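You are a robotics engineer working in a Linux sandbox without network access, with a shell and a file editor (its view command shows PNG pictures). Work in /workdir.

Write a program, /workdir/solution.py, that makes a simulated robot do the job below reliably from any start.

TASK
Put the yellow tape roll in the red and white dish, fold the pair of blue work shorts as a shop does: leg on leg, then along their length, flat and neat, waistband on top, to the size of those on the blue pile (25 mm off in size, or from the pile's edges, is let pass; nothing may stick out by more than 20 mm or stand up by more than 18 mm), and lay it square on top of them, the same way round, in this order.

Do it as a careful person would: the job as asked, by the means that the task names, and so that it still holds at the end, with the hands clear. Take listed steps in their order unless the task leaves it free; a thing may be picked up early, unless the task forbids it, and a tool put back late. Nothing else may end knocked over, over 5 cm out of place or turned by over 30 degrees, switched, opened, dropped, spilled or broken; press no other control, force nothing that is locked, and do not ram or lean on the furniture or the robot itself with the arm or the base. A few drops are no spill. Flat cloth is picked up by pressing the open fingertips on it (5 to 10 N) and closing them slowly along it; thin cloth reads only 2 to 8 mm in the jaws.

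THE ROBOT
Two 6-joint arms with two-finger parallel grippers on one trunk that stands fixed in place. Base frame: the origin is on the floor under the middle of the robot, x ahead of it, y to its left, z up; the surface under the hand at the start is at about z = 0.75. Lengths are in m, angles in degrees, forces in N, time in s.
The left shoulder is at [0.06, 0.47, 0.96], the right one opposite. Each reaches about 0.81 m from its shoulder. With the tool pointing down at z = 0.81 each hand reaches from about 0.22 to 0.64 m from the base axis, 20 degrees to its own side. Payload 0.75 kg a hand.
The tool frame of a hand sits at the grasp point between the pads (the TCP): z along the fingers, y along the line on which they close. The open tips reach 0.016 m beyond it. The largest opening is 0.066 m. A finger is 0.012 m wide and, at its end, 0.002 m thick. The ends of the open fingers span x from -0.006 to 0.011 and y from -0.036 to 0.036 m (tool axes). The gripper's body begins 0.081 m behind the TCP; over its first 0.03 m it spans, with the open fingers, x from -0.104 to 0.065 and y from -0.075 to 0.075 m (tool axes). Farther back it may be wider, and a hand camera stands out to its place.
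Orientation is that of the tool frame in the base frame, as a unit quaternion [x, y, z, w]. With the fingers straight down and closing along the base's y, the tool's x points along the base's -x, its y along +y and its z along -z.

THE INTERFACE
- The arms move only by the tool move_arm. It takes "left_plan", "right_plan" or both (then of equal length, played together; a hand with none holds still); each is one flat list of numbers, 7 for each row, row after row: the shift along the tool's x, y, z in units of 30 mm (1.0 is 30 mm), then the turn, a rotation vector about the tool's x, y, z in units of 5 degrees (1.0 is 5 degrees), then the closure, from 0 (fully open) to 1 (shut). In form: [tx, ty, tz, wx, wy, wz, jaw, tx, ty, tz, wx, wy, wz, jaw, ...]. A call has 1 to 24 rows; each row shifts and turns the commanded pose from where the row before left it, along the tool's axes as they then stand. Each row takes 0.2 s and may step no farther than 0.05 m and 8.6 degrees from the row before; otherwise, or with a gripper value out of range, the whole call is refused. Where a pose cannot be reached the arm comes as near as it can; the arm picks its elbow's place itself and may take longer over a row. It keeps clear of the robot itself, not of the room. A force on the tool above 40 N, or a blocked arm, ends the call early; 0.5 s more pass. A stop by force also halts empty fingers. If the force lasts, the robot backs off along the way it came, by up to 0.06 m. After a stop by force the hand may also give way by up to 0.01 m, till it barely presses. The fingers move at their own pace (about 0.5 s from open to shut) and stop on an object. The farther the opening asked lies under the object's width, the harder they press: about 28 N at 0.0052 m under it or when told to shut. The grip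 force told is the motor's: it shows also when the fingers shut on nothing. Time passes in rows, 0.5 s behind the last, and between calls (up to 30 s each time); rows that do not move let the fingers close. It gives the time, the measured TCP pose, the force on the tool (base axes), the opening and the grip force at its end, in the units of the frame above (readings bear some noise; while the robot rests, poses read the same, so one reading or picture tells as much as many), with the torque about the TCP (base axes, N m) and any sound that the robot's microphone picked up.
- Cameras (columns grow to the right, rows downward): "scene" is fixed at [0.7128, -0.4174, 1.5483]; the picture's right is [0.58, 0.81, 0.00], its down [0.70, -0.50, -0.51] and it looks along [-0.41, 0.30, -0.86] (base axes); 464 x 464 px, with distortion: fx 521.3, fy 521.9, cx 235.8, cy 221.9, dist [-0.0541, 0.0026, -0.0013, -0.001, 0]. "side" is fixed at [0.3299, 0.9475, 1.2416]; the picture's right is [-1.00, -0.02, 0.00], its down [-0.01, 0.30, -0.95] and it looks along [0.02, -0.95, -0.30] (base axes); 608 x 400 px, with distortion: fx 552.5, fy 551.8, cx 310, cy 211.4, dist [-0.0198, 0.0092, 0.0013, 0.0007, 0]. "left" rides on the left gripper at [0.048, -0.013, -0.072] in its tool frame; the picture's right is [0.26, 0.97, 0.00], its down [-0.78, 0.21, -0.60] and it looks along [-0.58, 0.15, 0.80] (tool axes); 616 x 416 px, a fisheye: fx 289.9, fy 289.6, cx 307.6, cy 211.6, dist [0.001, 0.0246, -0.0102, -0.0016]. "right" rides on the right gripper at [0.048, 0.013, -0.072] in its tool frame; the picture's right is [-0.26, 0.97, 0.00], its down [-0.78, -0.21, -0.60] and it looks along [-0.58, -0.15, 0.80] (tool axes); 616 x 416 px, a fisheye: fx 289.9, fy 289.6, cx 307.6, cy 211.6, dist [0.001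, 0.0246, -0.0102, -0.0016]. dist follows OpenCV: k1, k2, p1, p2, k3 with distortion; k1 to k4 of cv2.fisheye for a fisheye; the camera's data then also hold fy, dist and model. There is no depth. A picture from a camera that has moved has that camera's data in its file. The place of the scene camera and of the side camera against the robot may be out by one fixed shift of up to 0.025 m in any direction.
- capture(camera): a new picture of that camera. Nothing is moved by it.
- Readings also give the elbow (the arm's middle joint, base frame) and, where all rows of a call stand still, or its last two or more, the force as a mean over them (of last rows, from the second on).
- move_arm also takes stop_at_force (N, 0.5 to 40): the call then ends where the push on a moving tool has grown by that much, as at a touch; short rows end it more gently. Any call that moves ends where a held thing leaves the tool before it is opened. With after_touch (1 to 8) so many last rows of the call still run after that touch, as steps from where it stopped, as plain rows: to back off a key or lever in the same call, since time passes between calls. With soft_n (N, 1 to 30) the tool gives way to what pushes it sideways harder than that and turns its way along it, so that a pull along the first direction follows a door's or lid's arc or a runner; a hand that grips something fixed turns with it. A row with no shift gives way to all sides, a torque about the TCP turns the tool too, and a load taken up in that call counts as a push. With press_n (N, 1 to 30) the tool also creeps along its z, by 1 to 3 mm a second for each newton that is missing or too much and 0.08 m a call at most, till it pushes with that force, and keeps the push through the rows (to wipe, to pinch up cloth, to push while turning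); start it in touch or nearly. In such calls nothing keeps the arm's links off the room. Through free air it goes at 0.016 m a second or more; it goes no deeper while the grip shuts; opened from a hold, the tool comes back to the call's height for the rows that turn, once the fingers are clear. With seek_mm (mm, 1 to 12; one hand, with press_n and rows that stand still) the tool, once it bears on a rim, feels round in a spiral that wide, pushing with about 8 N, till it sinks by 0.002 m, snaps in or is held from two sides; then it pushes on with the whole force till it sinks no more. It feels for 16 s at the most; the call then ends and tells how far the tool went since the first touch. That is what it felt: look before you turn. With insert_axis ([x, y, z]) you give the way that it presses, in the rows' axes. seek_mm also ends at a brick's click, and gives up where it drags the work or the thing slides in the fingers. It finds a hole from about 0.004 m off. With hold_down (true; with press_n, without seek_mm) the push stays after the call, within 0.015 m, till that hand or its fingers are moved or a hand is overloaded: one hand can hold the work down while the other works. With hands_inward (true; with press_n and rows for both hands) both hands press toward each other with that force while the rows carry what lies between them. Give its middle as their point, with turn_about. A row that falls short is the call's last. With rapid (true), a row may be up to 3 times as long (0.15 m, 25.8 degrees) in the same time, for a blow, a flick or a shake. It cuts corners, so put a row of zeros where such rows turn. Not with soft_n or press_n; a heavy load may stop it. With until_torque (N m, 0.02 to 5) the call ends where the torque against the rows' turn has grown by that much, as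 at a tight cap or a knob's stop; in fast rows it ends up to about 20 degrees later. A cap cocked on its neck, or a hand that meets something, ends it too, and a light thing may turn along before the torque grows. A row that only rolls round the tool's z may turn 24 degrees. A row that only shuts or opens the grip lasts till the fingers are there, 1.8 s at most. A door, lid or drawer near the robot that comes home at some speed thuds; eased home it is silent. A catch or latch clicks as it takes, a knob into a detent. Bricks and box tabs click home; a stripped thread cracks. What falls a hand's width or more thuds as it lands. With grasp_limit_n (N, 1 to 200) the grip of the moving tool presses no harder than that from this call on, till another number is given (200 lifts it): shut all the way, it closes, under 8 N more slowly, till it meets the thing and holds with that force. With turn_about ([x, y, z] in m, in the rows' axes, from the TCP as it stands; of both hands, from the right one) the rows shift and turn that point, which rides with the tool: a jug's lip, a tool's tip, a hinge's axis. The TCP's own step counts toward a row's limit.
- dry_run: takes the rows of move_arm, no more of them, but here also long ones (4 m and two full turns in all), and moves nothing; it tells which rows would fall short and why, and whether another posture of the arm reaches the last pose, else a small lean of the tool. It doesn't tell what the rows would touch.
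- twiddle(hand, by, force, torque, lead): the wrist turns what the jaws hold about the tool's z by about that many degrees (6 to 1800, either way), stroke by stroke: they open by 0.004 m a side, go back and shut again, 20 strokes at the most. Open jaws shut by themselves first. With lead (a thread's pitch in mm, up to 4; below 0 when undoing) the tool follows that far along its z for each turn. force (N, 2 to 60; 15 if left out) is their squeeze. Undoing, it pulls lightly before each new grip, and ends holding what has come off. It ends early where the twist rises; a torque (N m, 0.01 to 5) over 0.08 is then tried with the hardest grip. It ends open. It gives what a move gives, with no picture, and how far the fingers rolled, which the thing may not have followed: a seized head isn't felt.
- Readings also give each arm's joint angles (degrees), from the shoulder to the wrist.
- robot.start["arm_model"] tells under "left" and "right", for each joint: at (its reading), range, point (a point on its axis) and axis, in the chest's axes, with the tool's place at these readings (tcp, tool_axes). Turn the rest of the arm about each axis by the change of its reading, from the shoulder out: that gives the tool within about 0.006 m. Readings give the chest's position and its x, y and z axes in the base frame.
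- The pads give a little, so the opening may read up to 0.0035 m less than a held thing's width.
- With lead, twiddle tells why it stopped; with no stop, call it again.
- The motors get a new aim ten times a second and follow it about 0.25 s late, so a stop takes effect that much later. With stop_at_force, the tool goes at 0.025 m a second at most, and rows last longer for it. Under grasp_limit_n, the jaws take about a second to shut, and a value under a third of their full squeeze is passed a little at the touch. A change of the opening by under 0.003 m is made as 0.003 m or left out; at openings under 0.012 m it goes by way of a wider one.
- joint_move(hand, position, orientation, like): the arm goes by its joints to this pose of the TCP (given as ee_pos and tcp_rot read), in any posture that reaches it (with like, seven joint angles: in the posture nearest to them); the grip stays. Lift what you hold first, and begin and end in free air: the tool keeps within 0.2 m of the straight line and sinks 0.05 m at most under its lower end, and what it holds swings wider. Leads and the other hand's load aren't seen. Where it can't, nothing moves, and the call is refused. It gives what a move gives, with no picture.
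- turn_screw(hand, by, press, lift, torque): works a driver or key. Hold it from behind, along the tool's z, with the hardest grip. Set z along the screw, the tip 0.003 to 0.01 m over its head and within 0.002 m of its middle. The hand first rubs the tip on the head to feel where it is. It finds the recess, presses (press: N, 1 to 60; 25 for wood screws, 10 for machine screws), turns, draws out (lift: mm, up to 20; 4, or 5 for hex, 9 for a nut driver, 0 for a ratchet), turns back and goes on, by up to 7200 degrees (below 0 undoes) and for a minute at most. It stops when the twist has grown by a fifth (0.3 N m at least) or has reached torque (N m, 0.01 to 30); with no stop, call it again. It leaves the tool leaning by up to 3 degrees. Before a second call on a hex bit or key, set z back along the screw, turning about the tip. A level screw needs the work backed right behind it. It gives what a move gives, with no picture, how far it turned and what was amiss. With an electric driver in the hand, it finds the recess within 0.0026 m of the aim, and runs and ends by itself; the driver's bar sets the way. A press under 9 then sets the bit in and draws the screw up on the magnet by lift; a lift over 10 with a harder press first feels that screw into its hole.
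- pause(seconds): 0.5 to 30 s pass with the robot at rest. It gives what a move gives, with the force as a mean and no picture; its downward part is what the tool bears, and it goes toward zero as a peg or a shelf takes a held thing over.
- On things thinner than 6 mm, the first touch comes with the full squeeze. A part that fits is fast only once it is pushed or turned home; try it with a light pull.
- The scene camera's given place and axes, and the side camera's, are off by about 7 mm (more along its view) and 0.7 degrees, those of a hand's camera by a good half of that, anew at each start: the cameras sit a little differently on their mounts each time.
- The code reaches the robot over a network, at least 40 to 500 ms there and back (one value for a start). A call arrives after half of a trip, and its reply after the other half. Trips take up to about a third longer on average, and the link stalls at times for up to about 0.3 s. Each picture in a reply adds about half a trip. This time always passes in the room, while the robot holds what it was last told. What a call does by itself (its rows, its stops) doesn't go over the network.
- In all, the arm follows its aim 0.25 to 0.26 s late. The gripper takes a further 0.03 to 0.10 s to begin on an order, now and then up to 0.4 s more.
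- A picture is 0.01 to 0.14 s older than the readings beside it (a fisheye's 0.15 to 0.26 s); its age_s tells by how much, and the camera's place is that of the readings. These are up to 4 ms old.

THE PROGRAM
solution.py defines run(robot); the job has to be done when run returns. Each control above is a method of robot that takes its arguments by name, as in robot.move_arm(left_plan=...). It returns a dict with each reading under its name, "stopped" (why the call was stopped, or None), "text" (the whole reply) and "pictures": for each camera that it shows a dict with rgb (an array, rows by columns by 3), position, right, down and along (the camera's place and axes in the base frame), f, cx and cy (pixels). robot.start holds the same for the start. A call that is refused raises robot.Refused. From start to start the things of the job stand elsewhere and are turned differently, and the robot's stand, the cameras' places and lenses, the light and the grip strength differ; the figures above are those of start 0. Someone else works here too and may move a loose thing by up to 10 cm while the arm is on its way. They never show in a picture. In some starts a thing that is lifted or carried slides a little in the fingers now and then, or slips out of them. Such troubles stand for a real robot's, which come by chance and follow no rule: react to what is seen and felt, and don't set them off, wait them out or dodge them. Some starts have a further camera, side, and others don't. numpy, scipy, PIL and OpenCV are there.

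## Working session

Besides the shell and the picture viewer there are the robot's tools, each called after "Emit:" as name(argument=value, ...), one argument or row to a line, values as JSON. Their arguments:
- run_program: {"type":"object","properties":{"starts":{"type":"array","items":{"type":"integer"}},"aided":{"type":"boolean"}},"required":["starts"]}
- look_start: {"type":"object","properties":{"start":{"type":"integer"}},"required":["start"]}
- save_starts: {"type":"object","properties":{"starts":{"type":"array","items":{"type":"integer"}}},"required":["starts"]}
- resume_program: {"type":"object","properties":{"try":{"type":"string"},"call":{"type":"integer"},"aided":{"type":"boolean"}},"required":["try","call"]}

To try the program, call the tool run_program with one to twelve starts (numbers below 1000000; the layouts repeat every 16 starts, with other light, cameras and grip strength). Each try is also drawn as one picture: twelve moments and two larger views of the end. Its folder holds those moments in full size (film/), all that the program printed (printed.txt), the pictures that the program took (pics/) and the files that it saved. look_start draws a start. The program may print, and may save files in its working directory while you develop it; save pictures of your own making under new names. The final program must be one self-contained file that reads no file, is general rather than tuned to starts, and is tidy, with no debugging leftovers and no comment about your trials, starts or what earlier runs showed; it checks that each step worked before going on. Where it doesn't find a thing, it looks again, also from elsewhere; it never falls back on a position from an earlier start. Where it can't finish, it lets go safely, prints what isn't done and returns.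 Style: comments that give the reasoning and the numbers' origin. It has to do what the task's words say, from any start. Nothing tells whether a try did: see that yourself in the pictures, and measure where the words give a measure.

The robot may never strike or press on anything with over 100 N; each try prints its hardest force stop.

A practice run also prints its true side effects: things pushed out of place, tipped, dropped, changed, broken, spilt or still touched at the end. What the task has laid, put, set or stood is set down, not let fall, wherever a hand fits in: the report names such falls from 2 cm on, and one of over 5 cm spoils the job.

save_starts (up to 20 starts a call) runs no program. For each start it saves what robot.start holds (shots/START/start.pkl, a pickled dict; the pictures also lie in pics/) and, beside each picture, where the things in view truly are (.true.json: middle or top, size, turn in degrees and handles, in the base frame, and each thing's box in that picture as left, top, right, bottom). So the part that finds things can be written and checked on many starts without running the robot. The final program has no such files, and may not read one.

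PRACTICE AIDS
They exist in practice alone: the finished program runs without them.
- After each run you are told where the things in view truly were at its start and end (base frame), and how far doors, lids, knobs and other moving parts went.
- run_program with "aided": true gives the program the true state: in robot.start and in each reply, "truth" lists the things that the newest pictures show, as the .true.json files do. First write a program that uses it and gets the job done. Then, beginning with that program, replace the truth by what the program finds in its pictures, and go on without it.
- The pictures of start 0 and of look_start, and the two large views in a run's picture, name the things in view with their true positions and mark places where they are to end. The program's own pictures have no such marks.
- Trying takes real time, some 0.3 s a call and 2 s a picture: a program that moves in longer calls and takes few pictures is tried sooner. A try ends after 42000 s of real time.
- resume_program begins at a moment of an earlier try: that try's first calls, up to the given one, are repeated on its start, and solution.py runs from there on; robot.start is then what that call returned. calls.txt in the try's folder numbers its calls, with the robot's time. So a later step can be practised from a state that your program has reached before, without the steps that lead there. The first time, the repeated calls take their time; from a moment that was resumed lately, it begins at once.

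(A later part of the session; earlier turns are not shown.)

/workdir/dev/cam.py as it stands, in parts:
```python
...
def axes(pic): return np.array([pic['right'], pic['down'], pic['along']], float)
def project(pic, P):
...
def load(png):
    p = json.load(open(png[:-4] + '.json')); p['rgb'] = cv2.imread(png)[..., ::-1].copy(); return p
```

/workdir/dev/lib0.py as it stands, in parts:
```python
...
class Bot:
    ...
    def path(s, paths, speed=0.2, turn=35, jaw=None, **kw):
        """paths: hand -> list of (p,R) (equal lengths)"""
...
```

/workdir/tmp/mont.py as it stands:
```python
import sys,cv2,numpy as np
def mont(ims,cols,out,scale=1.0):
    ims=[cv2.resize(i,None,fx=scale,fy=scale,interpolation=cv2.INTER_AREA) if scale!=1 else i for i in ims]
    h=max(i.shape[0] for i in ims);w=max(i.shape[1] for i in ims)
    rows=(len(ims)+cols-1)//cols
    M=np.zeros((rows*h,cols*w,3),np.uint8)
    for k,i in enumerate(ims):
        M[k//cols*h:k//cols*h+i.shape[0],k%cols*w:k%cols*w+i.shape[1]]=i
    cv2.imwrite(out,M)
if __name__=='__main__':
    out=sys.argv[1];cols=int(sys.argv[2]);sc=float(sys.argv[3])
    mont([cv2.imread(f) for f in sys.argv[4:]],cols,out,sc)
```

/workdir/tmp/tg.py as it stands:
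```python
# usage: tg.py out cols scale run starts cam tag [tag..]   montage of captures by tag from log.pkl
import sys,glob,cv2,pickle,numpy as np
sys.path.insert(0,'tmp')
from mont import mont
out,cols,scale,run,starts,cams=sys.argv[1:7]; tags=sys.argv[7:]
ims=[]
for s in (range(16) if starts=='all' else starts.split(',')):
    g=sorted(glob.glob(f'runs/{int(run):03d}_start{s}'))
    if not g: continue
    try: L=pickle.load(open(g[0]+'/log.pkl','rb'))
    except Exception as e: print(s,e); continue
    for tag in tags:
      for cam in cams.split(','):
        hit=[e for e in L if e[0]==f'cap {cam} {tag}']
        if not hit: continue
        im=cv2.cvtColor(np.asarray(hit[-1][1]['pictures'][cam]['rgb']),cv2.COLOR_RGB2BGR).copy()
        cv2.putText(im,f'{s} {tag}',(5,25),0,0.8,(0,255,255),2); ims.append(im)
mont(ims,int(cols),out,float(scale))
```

Emit:
run_program(
  starts=[0,1,2,3,5,6,9,12,13,14],
  aided=true,
)

```text
start 0: the program ran to its end; ended at 69 s after 65 calls; force stops 0; side effects: none; picture: runs/013_start0/film.png
truly, at the start (base frame, m): yellow tape roll middle [0.468, -0.373, 0.759], turned -129.0 degrees; pocket dish top [0.302, -0.403, 0.758], turned -93.0 degrees; pair of blue work shorts middle [0.461, 0.02, 0.753], its own corners (two of the hem, then the upper outer ends) [[0.223, 0.337, 0.756], [0.223, -0.297, 0.756], [0.703, -0.178, 0.757], [0.702, 0.214, 0.761]], the middle of its top edge [0.703, 0.02, 0.752], 100% lying open; red and white dish middle [0.302, -0.403, 0.767], turned -93.0 degrees
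truly, at the end (base frame, m): yellow tape roll middle [0.468, -0.373, 0.759], turned -129.0 degrees; pocket dish top [0.302, -0.403, 0.758], turned -93.0 degrees; pair of blue work shorts middle [0.461, 0.02, 0.753], its own corners (two of the hem, then the upper outer ends) [[0.223, 0.337, 0.756], [0.223, -0.297, 0.756], [0.703, -0.178, 0.757], [0.702, 0.214, 0.761]], the middle of its top edge [0.703, 0.02, 0.752], 100% lying open; folded pair of blue work shorts middle [0.358, 0.531, 0.774], turned -88.0 degrees; folded pair of blue work shorts middle [0.352, 0.524, 0.758], turned -91.0 degrees

start 1: the program ran to its end; ended at 64 s after 65 calls; force stops 0; side effects: none; picture: runs/013_start1/film.png
truly, at the start (base frame, m): yellow tape roll middle [0.492, -0.317, 0.759], turned -62.0 degrees; pocket dish top [0.304, -0.387, 0.758], turned -103.0 degrees; pair of blue work shorts middle [0.461, 0.02, 0.753], its own corners (two of the hem, then the upper outer ends) [[0.223, 0.337, 0.756], [0.223, -0.297, 0.756], [0.703, -0.178, 0.757], [0.702, 0.215, 0.761]], the middle of its top edge [0.703, 0.02, 0.752], 100% lying open; red and white dish middle [0.304, -0.387, 0.767], turned -103.0 degrees
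truly, at the end (base frame, m): yellow tape roll middle [0.492, -0.317, 0.759], turned -62.0 degrees; pocket dish top [0.304, -0.387, 0.758], turned -103.0 degrees; pair of blue work shorts middle [0.461, 0.02, 0.753], its own corners (two of the hem, then the upper outer ends) [[0.223, 0.337, 0.756], [0.223, -0.297, 0.756], [0.703, -0.178, 0.757], [0.702, 0.215, 0.761]], the middle of its top edge [0.703, 0.02, 0.752], 100% lying open; folded pair of blue work shorts middle [0.389, 0.516, 0.774], turned -90.0 degrees; folded pair of blue work shorts middle [0.383, 0.51, 0.758], turned -93.0 degrees

start 2: the program ran to its end; ended at 66 s after 65 calls; force stops 0; side effects: none; picture: runs/013_start2/film.png
truly, at the start (base frame, m): yellow tape roll middle [0.426, -0.334, 0.759], turned -81.0 degrees; pocket dish top [0.293, -0.393, 0.758], turned -81.0 degrees; pair of blue work shorts middle [0.461, 0.02, 0.753], its own corners (two of the hem, then the upper outer ends) [[0.223, 0.337, 0.756], [0.223, -0.297, 0.756], [0.703, -0.178, 0.757], [0.702, 0.214, 0.761]], the middle of its top edge [0.703, 0.02, 0.752], 100% lying open; red and white dish middle [0.293, -0.393, 0.767], turned -81.0 degrees
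truly, at the end (base frame, m): yellow tape roll middle [0.426, -0.334, 0.759], turned -81.0 degrees; pocket dish top [0.293, -0.393, 0.758], turned -81.0 degrees; pair of blue work shorts middle [0.461, 0.02, 0.753], its own corners (two of the hem, then the upper outer ends) [[0.223, 0.337, 0.756], [0.223, -0.297, 0.756], [0.703, -0.178, 0.757], [0.702, 0.214, 0.761]], the middle of its top edge [0.703, 0.02, 0.752], 100% lying open; folded pair of blue work shorts middle [0.372, 0.513, 0.774], turned -86.0 degrees; folded pair of blue work shorts middle [0.367, 0.506, 0.758], turned -88.0 degrees

start 3: the program ran to its end; ended at 85 s after 65 calls; force stops 0; side effects: none; picture: runs/013_start3/film.png
truly, at the start (base frame, m): yellow tape roll middle [0.533, -0.314, 0.759], turned -88.0 degrees; pocket dish top [0.308, -0.374, 0.758], turned -96.0 degrees; pair of blue work shorts middle [0.461, 0.02, 0.753], its own corners (two of the hem, then the upper outer ends) [[0.223, 0.337, 0.756], [0.223, -0.297, 0.756], [0.703, -0.178, 0.757], [0.702, 0.214, 0.761]], the middle of its top edge [0.703, 0.02, 0.752], 100% lying open; red and white dish middle [0.308, -0.374, 0.767], turned -96.0 degrees
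truly, at the end (base frame, m): yellow tape roll middle [0.533, -0.314, 0.759], turned -88.0 degrees; pocket dish top [0.308, -0.374, 0.758], turned -96.0 degrees; pair of blue work shorts middle [0.461, 0.02, 0.753], its own corners (two of the hem, then the upper outer ends) [[0.223, 0.337, 0.756], [0.223, -0.297, 0.756], [0.703, -0.178, 0.757], [0.702, 0.214, 0.761]], the middle of its top edge [0.703, 0.02, 0.752], 100% lying open; folded pair of blue work shorts middle [0.395, 0.512, 0.774], turned -87.0 degrees; folded pair of blue work shorts middle [0.39, 0.506, 0.758], turned -90.0 degrees

start 5: the program ran to its end; ended at 76 s after 65 calls; force stops 0; side effects: none; picture: runs/013_start5/film.png
truly, at the start (base frame, m): yellow tape roll middle [0.545, -0.309, 0.759], turned -59.0 degrees; pocket dish top [0.271, -0.401, 0.758], turned -105.0 degrees; pair of blue work shorts middle [0.461, 0.02, 0.753], its own corners (two of the hem, then the upper outer ends) [[0.223, 0.337, 0.756], [0.223, -0.297, 0.756], [0.703, -0.178, 0.757], [0.702, 0.215, 0.761]], the middle of its top edge [0.703, 0.02, 0.752], 100% lying open; red and white dish middle [0.271, -0.401, 0.767], turned -105.0 degrees
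truly, at the end (base frame, m): yellow tape roll middle [0.545, -0.309, 0.759], turned -59.0 degrees; pair of blue work shorts middle [0.461, 0.02, 0.753], its own corners (two of the hem, then the upper outer ends) [[0.223, 0.337, 0.756], [0.223, -0.297, 0.756], [0.703, -0.178, 0.757], [0.702, 0.215, 0.761]], the middle of its top edge [0.703, 0.02, 0.752], 100% lying open; folded pair of blue work shorts middle [0.364, 0.53, 0.774], turned -84.0 degrees; folded pair of blue work shorts middle [0.359, 0.523, 0.758], turned -86.0 degrees

start 6: the program ran to its end; ended at 65 s after 65 calls; force stops 0; side effects: none; picture: runs/013_start6/film.png
truly, at the start (base frame, m): yellow tape roll middle [0.515, -0.305, 0.759], turned -96.0 degrees; pocket dish top [0.28, -0.403, 0.758], turned -98.0 degrees; pair of blue work shorts middle [0.461, 0.02, 0.753], its own corners (two of the hem, then the upper outer ends) [[0.223, 0.337, 0.756], [0.223, -0.297, 0.756], [0.703, -0.178, 0.757], [0.702, 0.215, 0.761]], the middle of its top edge [0.703, 0.02, 0.752], 100% lying open; red and white dish middle [0.28, -0.403, 0.767], turned -98.0 degrees
truly, at the end (base frame, m): yellow tape roll middle [0.515, -0.305, 0.759], turned -96.0 degrees; pocket dish top [0.28, -0.403, 0.758], turned -98.0 degrees; pair of blue work shorts middle [0.461, 0.02, 0.753], its own corners (two of the hem, then the upper outer ends) [[0.223, 0.337, 0.756], [0.223, -0.297, 0.756], [0.703, -0.178, 0.757], [0.702, 0.215, 0.761]], the middle of its top edge [0.703, 0.02, 0.752], 100% lying open; folded pair of blue work shorts middle [0.373, 0.54, 0.774], turned -89.0 degrees; folded pair of blue work shorts middle [0.367, 0.533, 0.758], turned -92.0 degrees

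start 9: the program ran to its end; ended at 62 s after 65 calls; force stops 0; side effects: none; picture: runs/013_start9/film.png
truly, at the start (base frame, m): yellow tape roll middle [0.459, -0.309, 0.759], turned -74.0 degrees; pocket dish top [0.3, -0.409, 0.758], turned -96.0 degrees; pair of blue work shorts middle [0.461, 0.02, 0.753], its own corners (two of the hem, then the upper outer ends) [[0.223, 0.337, 0.756], [0.223, -0.297, 0.756], [0.703, -0.178, 0.757], [0.702, 0.215, 0.761]], the middle of its top edge [0.703, 0.02, 0.752], 100% lying open; red and white dish middle [0.3, -0.409, 0.767], turned -96.0 degrees
truly, at the end (base frame, m): yellow tape roll middle [0.459, -0.309, 0.759], turned -74.0 degrees; pocket dish top [0.3, -0.409, 0.758], turned -96.0 degrees; pair of blue work shorts middle [0.461, 0.02, 0.753], its own corners (two of the hem, then the upper outer ends) [[0.223, 0.337, 0.756], [0.223, -0.297, 0.756], [0.703, -0.178, 0.757], [0.702, 0.215, 0.761]], the middle of its top edge [0.703, 0.02, 0.752], 100% lying open; folded pair of blue work shorts middle [0.362, 0.539, 0.774], turned -89.0 degrees; folded pair of blue work shorts middle [0.356, 0.532, 0.758], turned -92.0 degrees

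start 12: the program ran to its end; ended at 77 s after 65 calls; force stops 0; side effects: none; picture: runs/013_start12/film.png
truly, at the start (base frame, m): yellow tape roll middle [0.495, -0.333, 0.759], turned -98.0 degrees; pocket dish top [0.279, -0.415, 0.758], turned -112.0 degrees; pair of blue work shorts middle [0.461, 0.02, 0.753], its own corners (two of the hem, then the upper outer ends) [[0.223, 0.337, 0.756], [0.223, -0.297, 0.756], [0.703, -0.178, 0.757], [0.702, 0.215, 0.761]], the middle of its top edge [0.703, 0.02, 0.752], 100% lying open; red and white dish middle [0.279, -0.415, 0.767], turned -112.0 degrees
truly, at the end (base frame, m): yellow tape roll middle [0.495, -0.333, 0.759], turned -98.0 degrees; pocket dish top [0.279, -0.415, 0.758], turned -112.0 degrees; pair of blue work shorts middle [0.461, 0.02, 0.753], its own corners (two of the hem, then the upper outer ends) [[0.223, 0.337, 0.756], [0.223, -0.297, 0.756], [0.703, -0.178, 0.757], [0.702, 0.215, 0.761]], the middle of its top edge [0.703, 0.02, 0.752], 100% lying open; folded pair of blue work shorts middle [0.376, 0.515, 0.774], turned -90.0 degrees; folded pair of blue work shorts middle [0.371, 0.509, 0.758], turned -93.0 degrees

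start 13: the program ran to its end; ended at 61 s after 65 calls; force stops 0; side effects: none; picture: runs/013_start13/film.png
truly, at the start (base frame, m): yellow tape roll middle [0.482, -0.406, 0.759], turned -99.0 degrees; pocket dish top [0.315, -0.411, 0.758], turned -88.0 degrees; pair of blue work shorts middle [0.461, 0.02, 0.753], its own corners (two of the hem, then the upper outer ends) [[0.223, 0.337, 0.756], [0.223, -0.297, 0.756], [0.703, -0.178, 0.757], [0.702, 0.215, 0.761]], the middle of its top edge [0.703, 0.02, 0.752], 100% lying open; red and white dish middle [0.315, -0.411, 0.767], turned -88.0 degrees
truly, at the end (base frame, m): yellow tape roll middle [0.482, -0.406, 0.759], turned -99.0 degrees; pair of blue work shorts middle [0.461, 0.02, 0.753], its own corners (two of the hem, then the upper outer ends) [[0.223, 0.337, 0.756], [0.223, -0.297, 0.756], [0.703, -0.178, 0.757], [0.702, 0.215, 0.761]], the middle of its top edge [0.703, 0.02, 0.752], 100% lying open; folded pair of blue work shorts middle [0.385, 0.527, 0.774], turned -88.0 degrees; folded pair of blue work shorts middle [0.38, 0.521, 0.758], turned -91.0 degrees

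start 14: the program ran to its end; ended at 68 s after 65 calls; force stops 0; side effects: none; picture: runs/013_start14/film.png
truly, at the start (base frame, m): yellow tape roll middle [0.553, -0.302, 0.759], turned -74.0 degrees; pocket dish top [0.286, -0.391, 0.758], turned -97.0 degrees; pair of blue work shorts middle [0.461, 0.02, 0.753], its own corners (two of the hem, then the upper outer ends) [[0.223, 0.337, 0.756], [0.223, -0.297, 0.756], [0.703, -0.178, 0.757], [0.702, 0.215, 0.761]], the middle of its top edge [0.703, 0.02, 0.752], 100% lying open; red and white dish middle [0.286, -0.391, 0.767], turned -97.0 degrees
truly, at the end (base frame, m): yellow tape roll middle [0.553, -0.302, 0.759], turned -74.0 degrees; pocket dish top [0.286, -0.391, 0.758], turned -97.0 degrees; pair of blue work shorts middle [0.461, 0.02, 0.753], its own corners (two of the hem, then the upper outer ends) [[0.223, 0.337, 0.756], [0.223, -0.297, 0.756], [0.703, -0.178, 0.757], [0.702, 0.215, 0.761]], the middle of its top edge [0.703, 0.02, 0.752], 100% lying open; folded pair of blue work shorts middle [0.489, 0.53, 0.774], turned -84.0 degrees; folded pair of blue work shorts middle [0.485, 0.524, 0.758], turned -87.0 degrees
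```

```bash
cd /workdir; python tmp/tg.py tmp/a.png 4 0.62 13 1 left 0 1 2 3 4 5 6 7 8 9 10 11 12 13 14 15; python tmp/tg.py tmp/b.png 4 0.62 13 1 right 0 1 2 3 4 5 6 7 8 9 10 11 12 13 14 15
```

```text
(no output)
```

View /workdir/tmp/a.png

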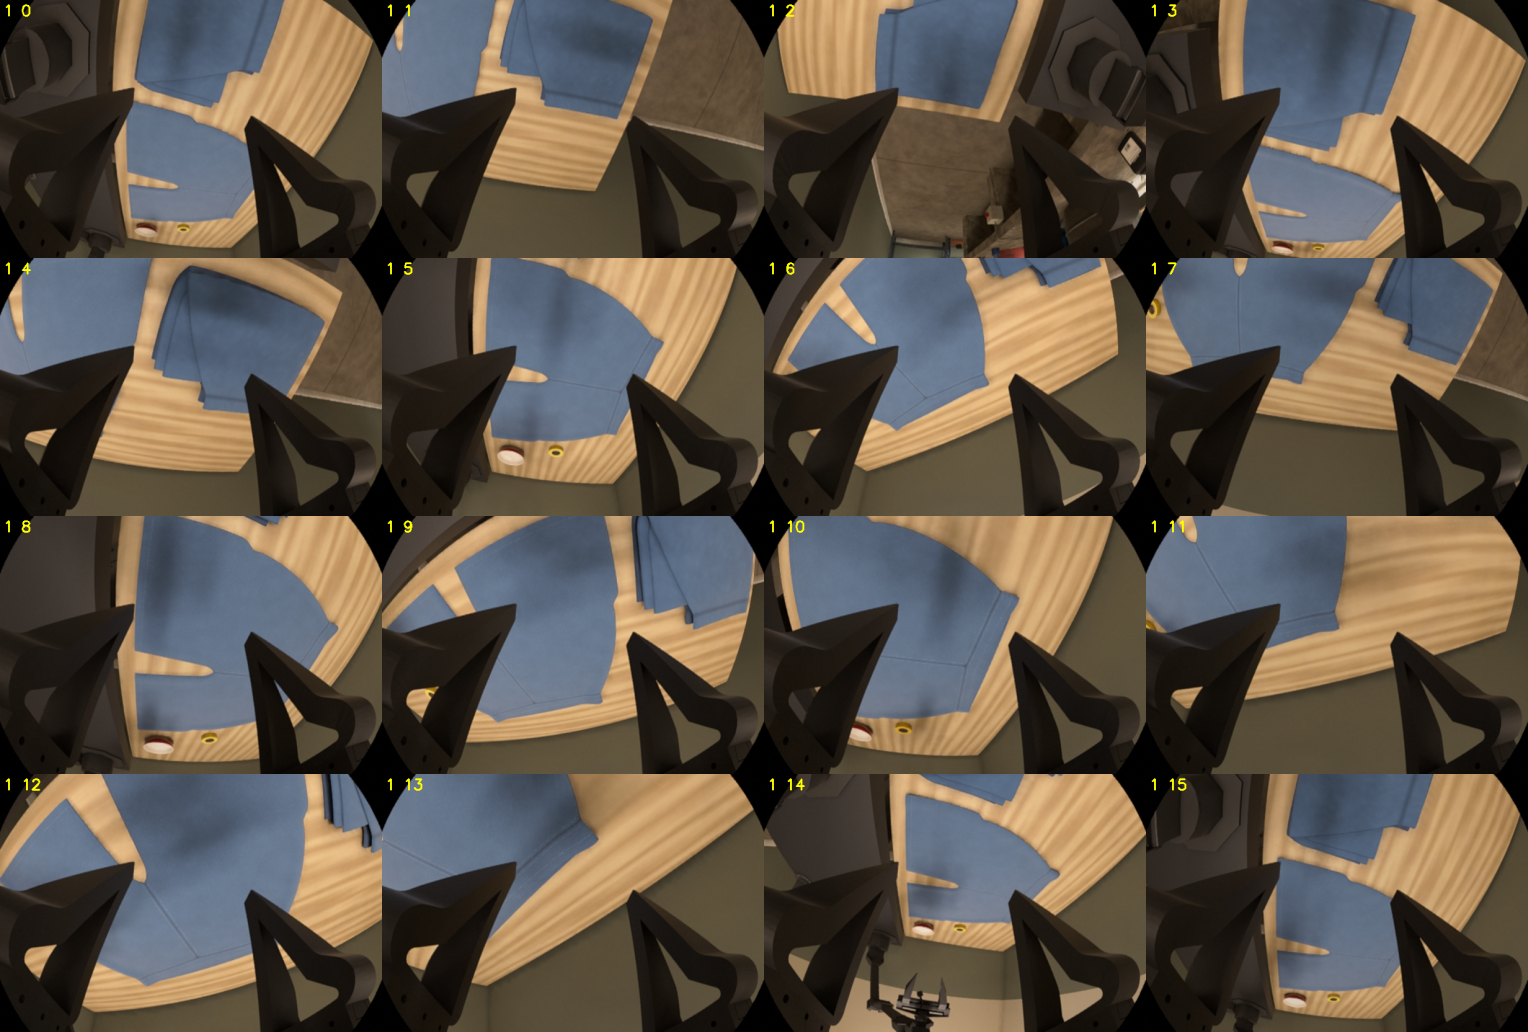

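View /workdir/tmp/b.png

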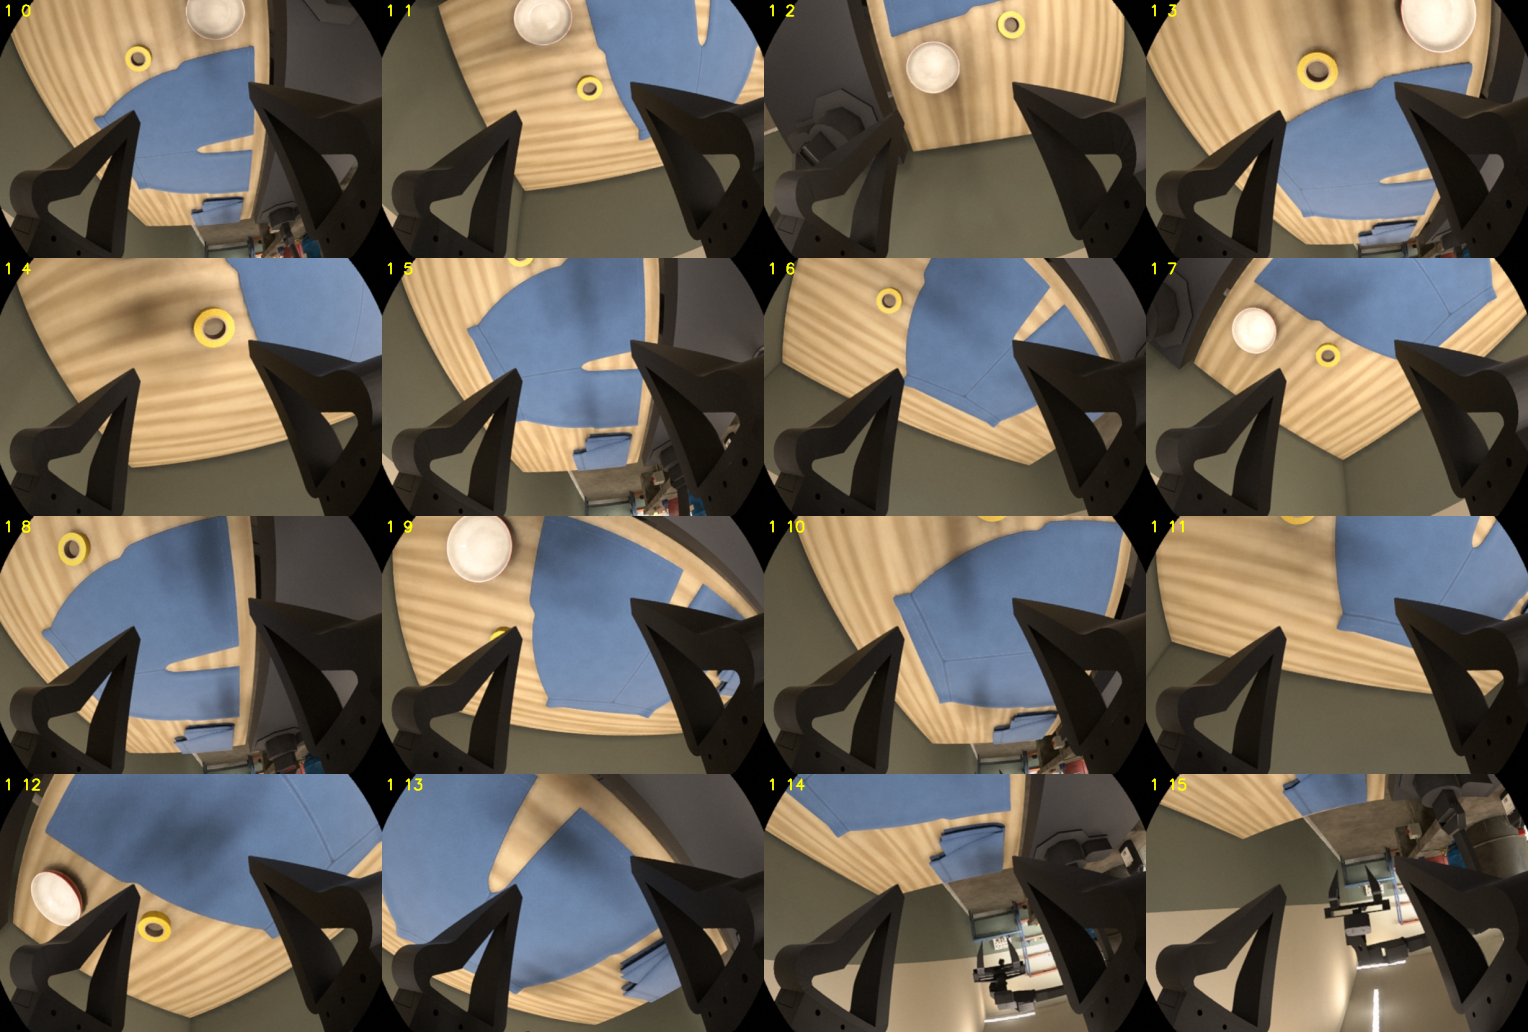

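```bash
cd /workdir; cat > tmp/col.py <<'E'
import sys,pickle,glob,numpy as np,cv2
sys.path.insert(0,'dev'); from cam import *
ims=[]
fs=sorted(glob.glob('runs/013_start*'))
for d in fs:
    L=pickle.load(open(d+'/log.pkl','rb'))
    out=[]
    for cam,tag,pts in (('left','5',[(0.5,0.1),(0.62,0.33)]),('right','0',[(0.45,-0.15),(0.62,-0.4)]),('scene','last',[(0.35,-0.15),(0.4,-0.5)])):
        p=[e for e in L if e[0]==f'cap {cam} {tag}'][0][1]['pictures'][cam]
        for q in pts:
            u,v=project(p,np.array([[*q,0.75]]))[0].astype(int)
            out.append(str(np.median(p['rgb'][max(v-5,0):v+5,max(u-5,0):u+5].reshape(-1,3),0).astype(int)) if 0<u<p['rgb'].shape[1] and 0<v<p['rgb'].shape[0] else '-')
        if cam!='scene': out.append('F'+str(np.median(p['rgb'][300:320,170:190].reshape(-1,3),0).astype(int)))
    print(d[-7:],*out)
    for cam,tag in (('left','0'),('right','0')):
        ims.append(cv2.cvtColor([e for e in L if e[0]==f'cap {cam} {tag}'][0][1]['pictures'][cam]['rgb'],cv2.COLOR_RGB2BGR))
print({k:v for k,v in p.items() if k!='rgb'})
sys.path.insert(0,'tmp'); from mont import mont; mont(ims,4,'tmp/a.png',0.55)
E
python tmp/col.py 2>/dev/null
```

```text
_start0 [137 160 193] [255 230 170] F[78 64 47] [147 169 204] [255 244 184] F[47 36 28] [123 149 184] [254 215 157]
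_start1 [101 118 141] [202 157 106] F[166 128  84] [107 129 161] [207 171 122] F[24 19 13] [107 132 169] [226 189 139]
start12 [134 169 204] [255 240 171] F[240 216 169] [127 155 191] [233 207 153] F[53 46 38] [107 141 177] [210 189 138]
start13 [113 133 157] [233 184 124] F[147 112  73] [104 121 145] [187 154 108] F[24 18 11] [103 122 145] [180 144  96]
start14 [108 130 162] [228 183 130] F[164 128  86] [112 130 161] [211 166 117] F[29 23 16] [ 93 111 139] [78 69 61]
_start2 [ 96 133 181] [187 171 134] F[214 228 226] [103 130 168] [207 174 130] F[26 23 20] [117 148 192] [246 210 160]
_start3 [117 146 183] [233 194 140] F[189 156 109] [114 136 167] [237 197 144] F[34 27 19] [125 147 176] [233 190 130]
_start5 [120 146 174] [253 226 166] F[172 140  91] [119 142 165] [221 176 113] F[53 46 36] [142 160 184] [61 57 47]
_start6 [109 133 159] [229 188 124] F[135 109  73] [100 116 132] [235 188 125] F[24 19 11] [ 83  99 114] [183 148  93]
_start9 [121 147 192] [247 202 155] F[206 171 128] [109 136 177] [220 184 136] F[29 26 20] [106 131 169] [196 161 113]
{'position': array([0.6853, 0.1255, 1.4989]), 'right': array([-0.5312,  0.8473,  0.    ]), 'down': array([ 0.6672,  0.4183, -0.6163]), 'along': array([-0.5221, -0.3274, -0.7875]), 'f': 457.4, 'cx': 235.8, 'cy': 221.9, 'fy': 458.0, 'dist': array([-0.0541,  0.0026, -0.0013, -0.001 ,  0.    ]), 'model': 'radial', 'age_s': 0.089}
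```

View /workdir/tmp/a.png

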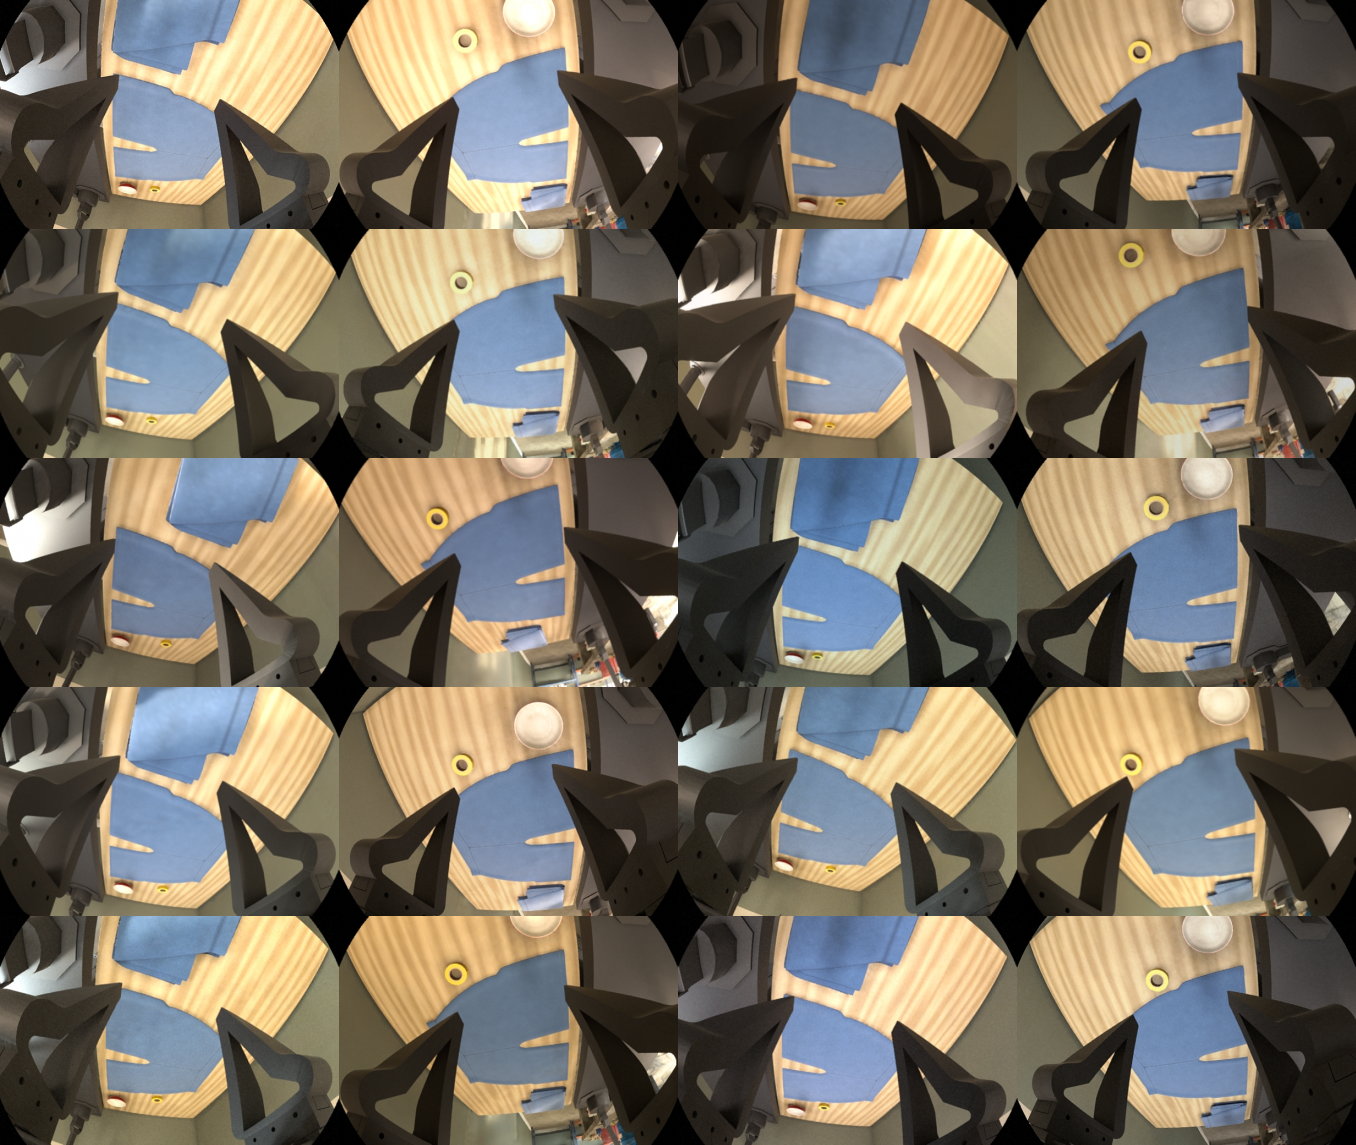

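```bash
cd /workdir; cat > dev/vis.py <<'E'
import numpy as np, cv2
from scipy.spatial.transform import Rotation as Rot
from scipy.optimize import least_squares

class View:
    """one picture with its lens, place and colour classes"""
    def __init__(s, pic, tcp=None, R=None, opening=0.066):
        s.pic = pic; s.tcp = tcp; s.R = R
        s.pos = np.array(pic['position'], float); s.axes = np.array([pic['right'], pic['down'], pic['along']], float)
        s.f = np.array([pic['f'], pic.get('fy', pic['f'])]); s.c = np.array([pic['cx'], pic['cy']]); s.d = np.array(pic['dist'], float)
        s.fish = pic['model'] == 'fisheye'
        s.rgb = cv2.GaussianBlur(np.asarray(pic['rgb']).astype(np.float32), (0, 0), 0.8)
        r, g, b = s.rgb[..., 0], s.rgb[..., 1], s.rgb[..., 2]
        s.hue = (b - r) / (b + r + 12)
        s.free = np.ones(r.shape, bool)
        if tcp is not None:
            m = np.zeros(r.shape, np.uint8)
            for side in (-1, 1):
                hull = np.array([[x, side * (opening / 2 + y), z] for x, y, z in FINGER])
                t = np.linspace(0, 1, 9)[:, None, None, None]
                P = (hull[None, :, None] * t + hull[None, None, :] * (1 - t)).reshape(-1, 3)
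                cv2.fillConvexPoly(m, cv2.convexHull(s.project(tcp + P @ R.T).astype(np.int32)), 1)
            s.free = cv2.dilate(m, np.ones((17, 17), np.uint8)) == 0
            v, u = np.indices(r.shape)
            s.free &= np.hypot(u - s.c[0], v - s.c[1]) < 1.03 * s.f[0]
        s.blue = (s.hue > 0.06) & (b - r > 7) & (g > r) & (g < 1.05 * b) & s.free
    def project(s, P):
        c = (np.asarray(P, float) - s.pos) @ s.axes.T; d = s.d
        if s.fish:
            r = np.hypot(c[..., 0], c[..., 1]) + 1e-12; th = np.minimum(np.arctan2(r, c[..., 2]), 1.5); t2 = th * th
            xy = c[..., :2] * (th * (1 + t2 * (d[0] + t2 * (d[1] + t2 * (d[2] + t2 * d[3])))) / r)[..., None]
        else:
            a, b = c[..., 0] / np.maximum(c[..., 2], 1e-3), c[..., 1] / np.maximum(c[..., 2], 1e-3)
            r2 = np.minimum(a * a + b * b, 2); k = 1 + r2 * (d[0] + r2 * (d[1] + r2 * d[4]))
            xy = np.stack([a * k + 2 * d[2] * a * b + d[3] * (r2 + 2 * a * a), b * k + d[2] * (r2 + 2 * b * b) + 2 * d[3] * a * b], -1)
        return xy * s.f + s.c
    def rays(s, uv):
        uv = np.asarray(uv, np.float64).reshape(-1, 1, 2)
        if len(uv) == 0: return np.zeros((0, 3))
        K = np.array([[s.f[0], 0, s.c[0]], [0, s.f[1], s.c[1]], [0, 0, 1]])
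        xy = (cv2.fisheye.undistortPoints(uv, K, s.d) if s.fish else cv2.undistortPoints(uv, K, s.d)).reshape(-1, 2)
        d = np.c_[xy, np.ones(len(xy))] @ s.axes
        return d / np.linalg.norm(d, axis=1)[:, None]
    def sample(s, img, uv):
        uv = np.asarray(uv, np.float32).reshape(-1, 1, 2)
        return cv2.remap(img.astype(np.float32), uv[..., 0], uv[..., 1], cv2.INTER_LINEAR)[:, 0]
    def outline(s, step=3):
        """pixels where cloth borders on wood, and a pixel just inside each"""
        m = cv2.morphologyEx(s.blue.astype(np.uint8), cv2.MORPH_OPEN, np.ones((3, 3), np.uint8))
        cs, _ = cv2.findContours(m, cv2.RETR_LIST, cv2.CHAIN_APPROX_NONE)
        cs = [c[::step, 0] for c in cs if len(c) > 60]
        if not cs: return np.zeros((0, 2)), np.zeros((0, 2))
        P = np.concatenate(cs).astype(np.float32)
        sm = cv2.GaussianBlur(m.astype(np.float32), (0, 0), 2.5)
        n = -np.c_[s.sample(cv2.Sobel(sm, -1, 1, 0), P), s.sample(cv2.Sobel(sm, -1, 0, 1), P)]
        n /= np.linalg.norm(n, axis=1)[:, None] + 1e-6
        out, inn = s.sample(s.rgb, P + 6 * n), s.sample(s.rgb, P - 3 * n)
        ok = (s.sample(s.hue, P + 6 * n) < -0.07) & (out[:, 0] > 1.05 * inn[:, 0]) & (out[:, 0] > 60) & (s.sample(s.free, P + 7 * n) > 0.99)
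        return (P + 0.5 * n)[ok], (P - 3 * n)[ok]
FINGER = [(-0.006, 0, 0.016), (0.011, 0, 0.016), (-0.006, 0.003, 0.016), (0.011, 0.003, 0.016), (0.022, 0, -0.05), (-0.035, -0.004, -0.055), (-0.035, 0.025, -0.05), (0.022, 0.026, -0.04), (0.03, 0.03, -0.081), (-0.03, 0.0, -0.081)]
def view_of(entry):
    cam = entry[0].split()[1]; r = entry[1]; st = r['state']
    if cam in ('left', 'right'):
        return View(r['pictures'][cam], np.array(st[cam + '_ee_pos']), Rot.from_quat(st[cam + '_tcp_rot']).as_matrix(), st[cam + '_gripper_width'])
    return View(r['pictures'][cam])
E
cat > tmp/ov.py <<'E'
import sys,pickle,glob,numpy as np,cv2
sys.path.insert(0,'dev'); sys.path.insert(0,'tmp'); from vis import *; from mont import mont
def draw(v):
    im=np.asarray(v.pic['rgb'])[...,::-1].copy()
    im[~v.free]=(im[~v.free]*0.7+np.array([0,0,70])).astype(np.uint8)
    for p in v.outline()[0]: cv2.circle(im,tuple(np.round(p).astype(int)),1,(0,255,0),-1)
    return im
if __name__=='__main__':
    ims=[]
    for a in sys.argv[1:]:
        run,s,cam,tag=a.split(':')
        L=pickle.load(open(f'runs/{int(run):03d}_start{s}/log.pkl','rb'))
        ims.append(draw(view_of([e for e in L if e[0]==f'cap {cam} {tag}'][0])))
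    mont(ims,3,'tmp/a.png',0.8)
E
python tmp/ov.py 13:0:left:0 13:13:left:4 13:14:right:3 13:2:left:12 13:12:right:13 "10:0:right:pinched" "10:0:left:down" "10:0:right:down" "10:4:left:released"
```

```text
(no output)
```

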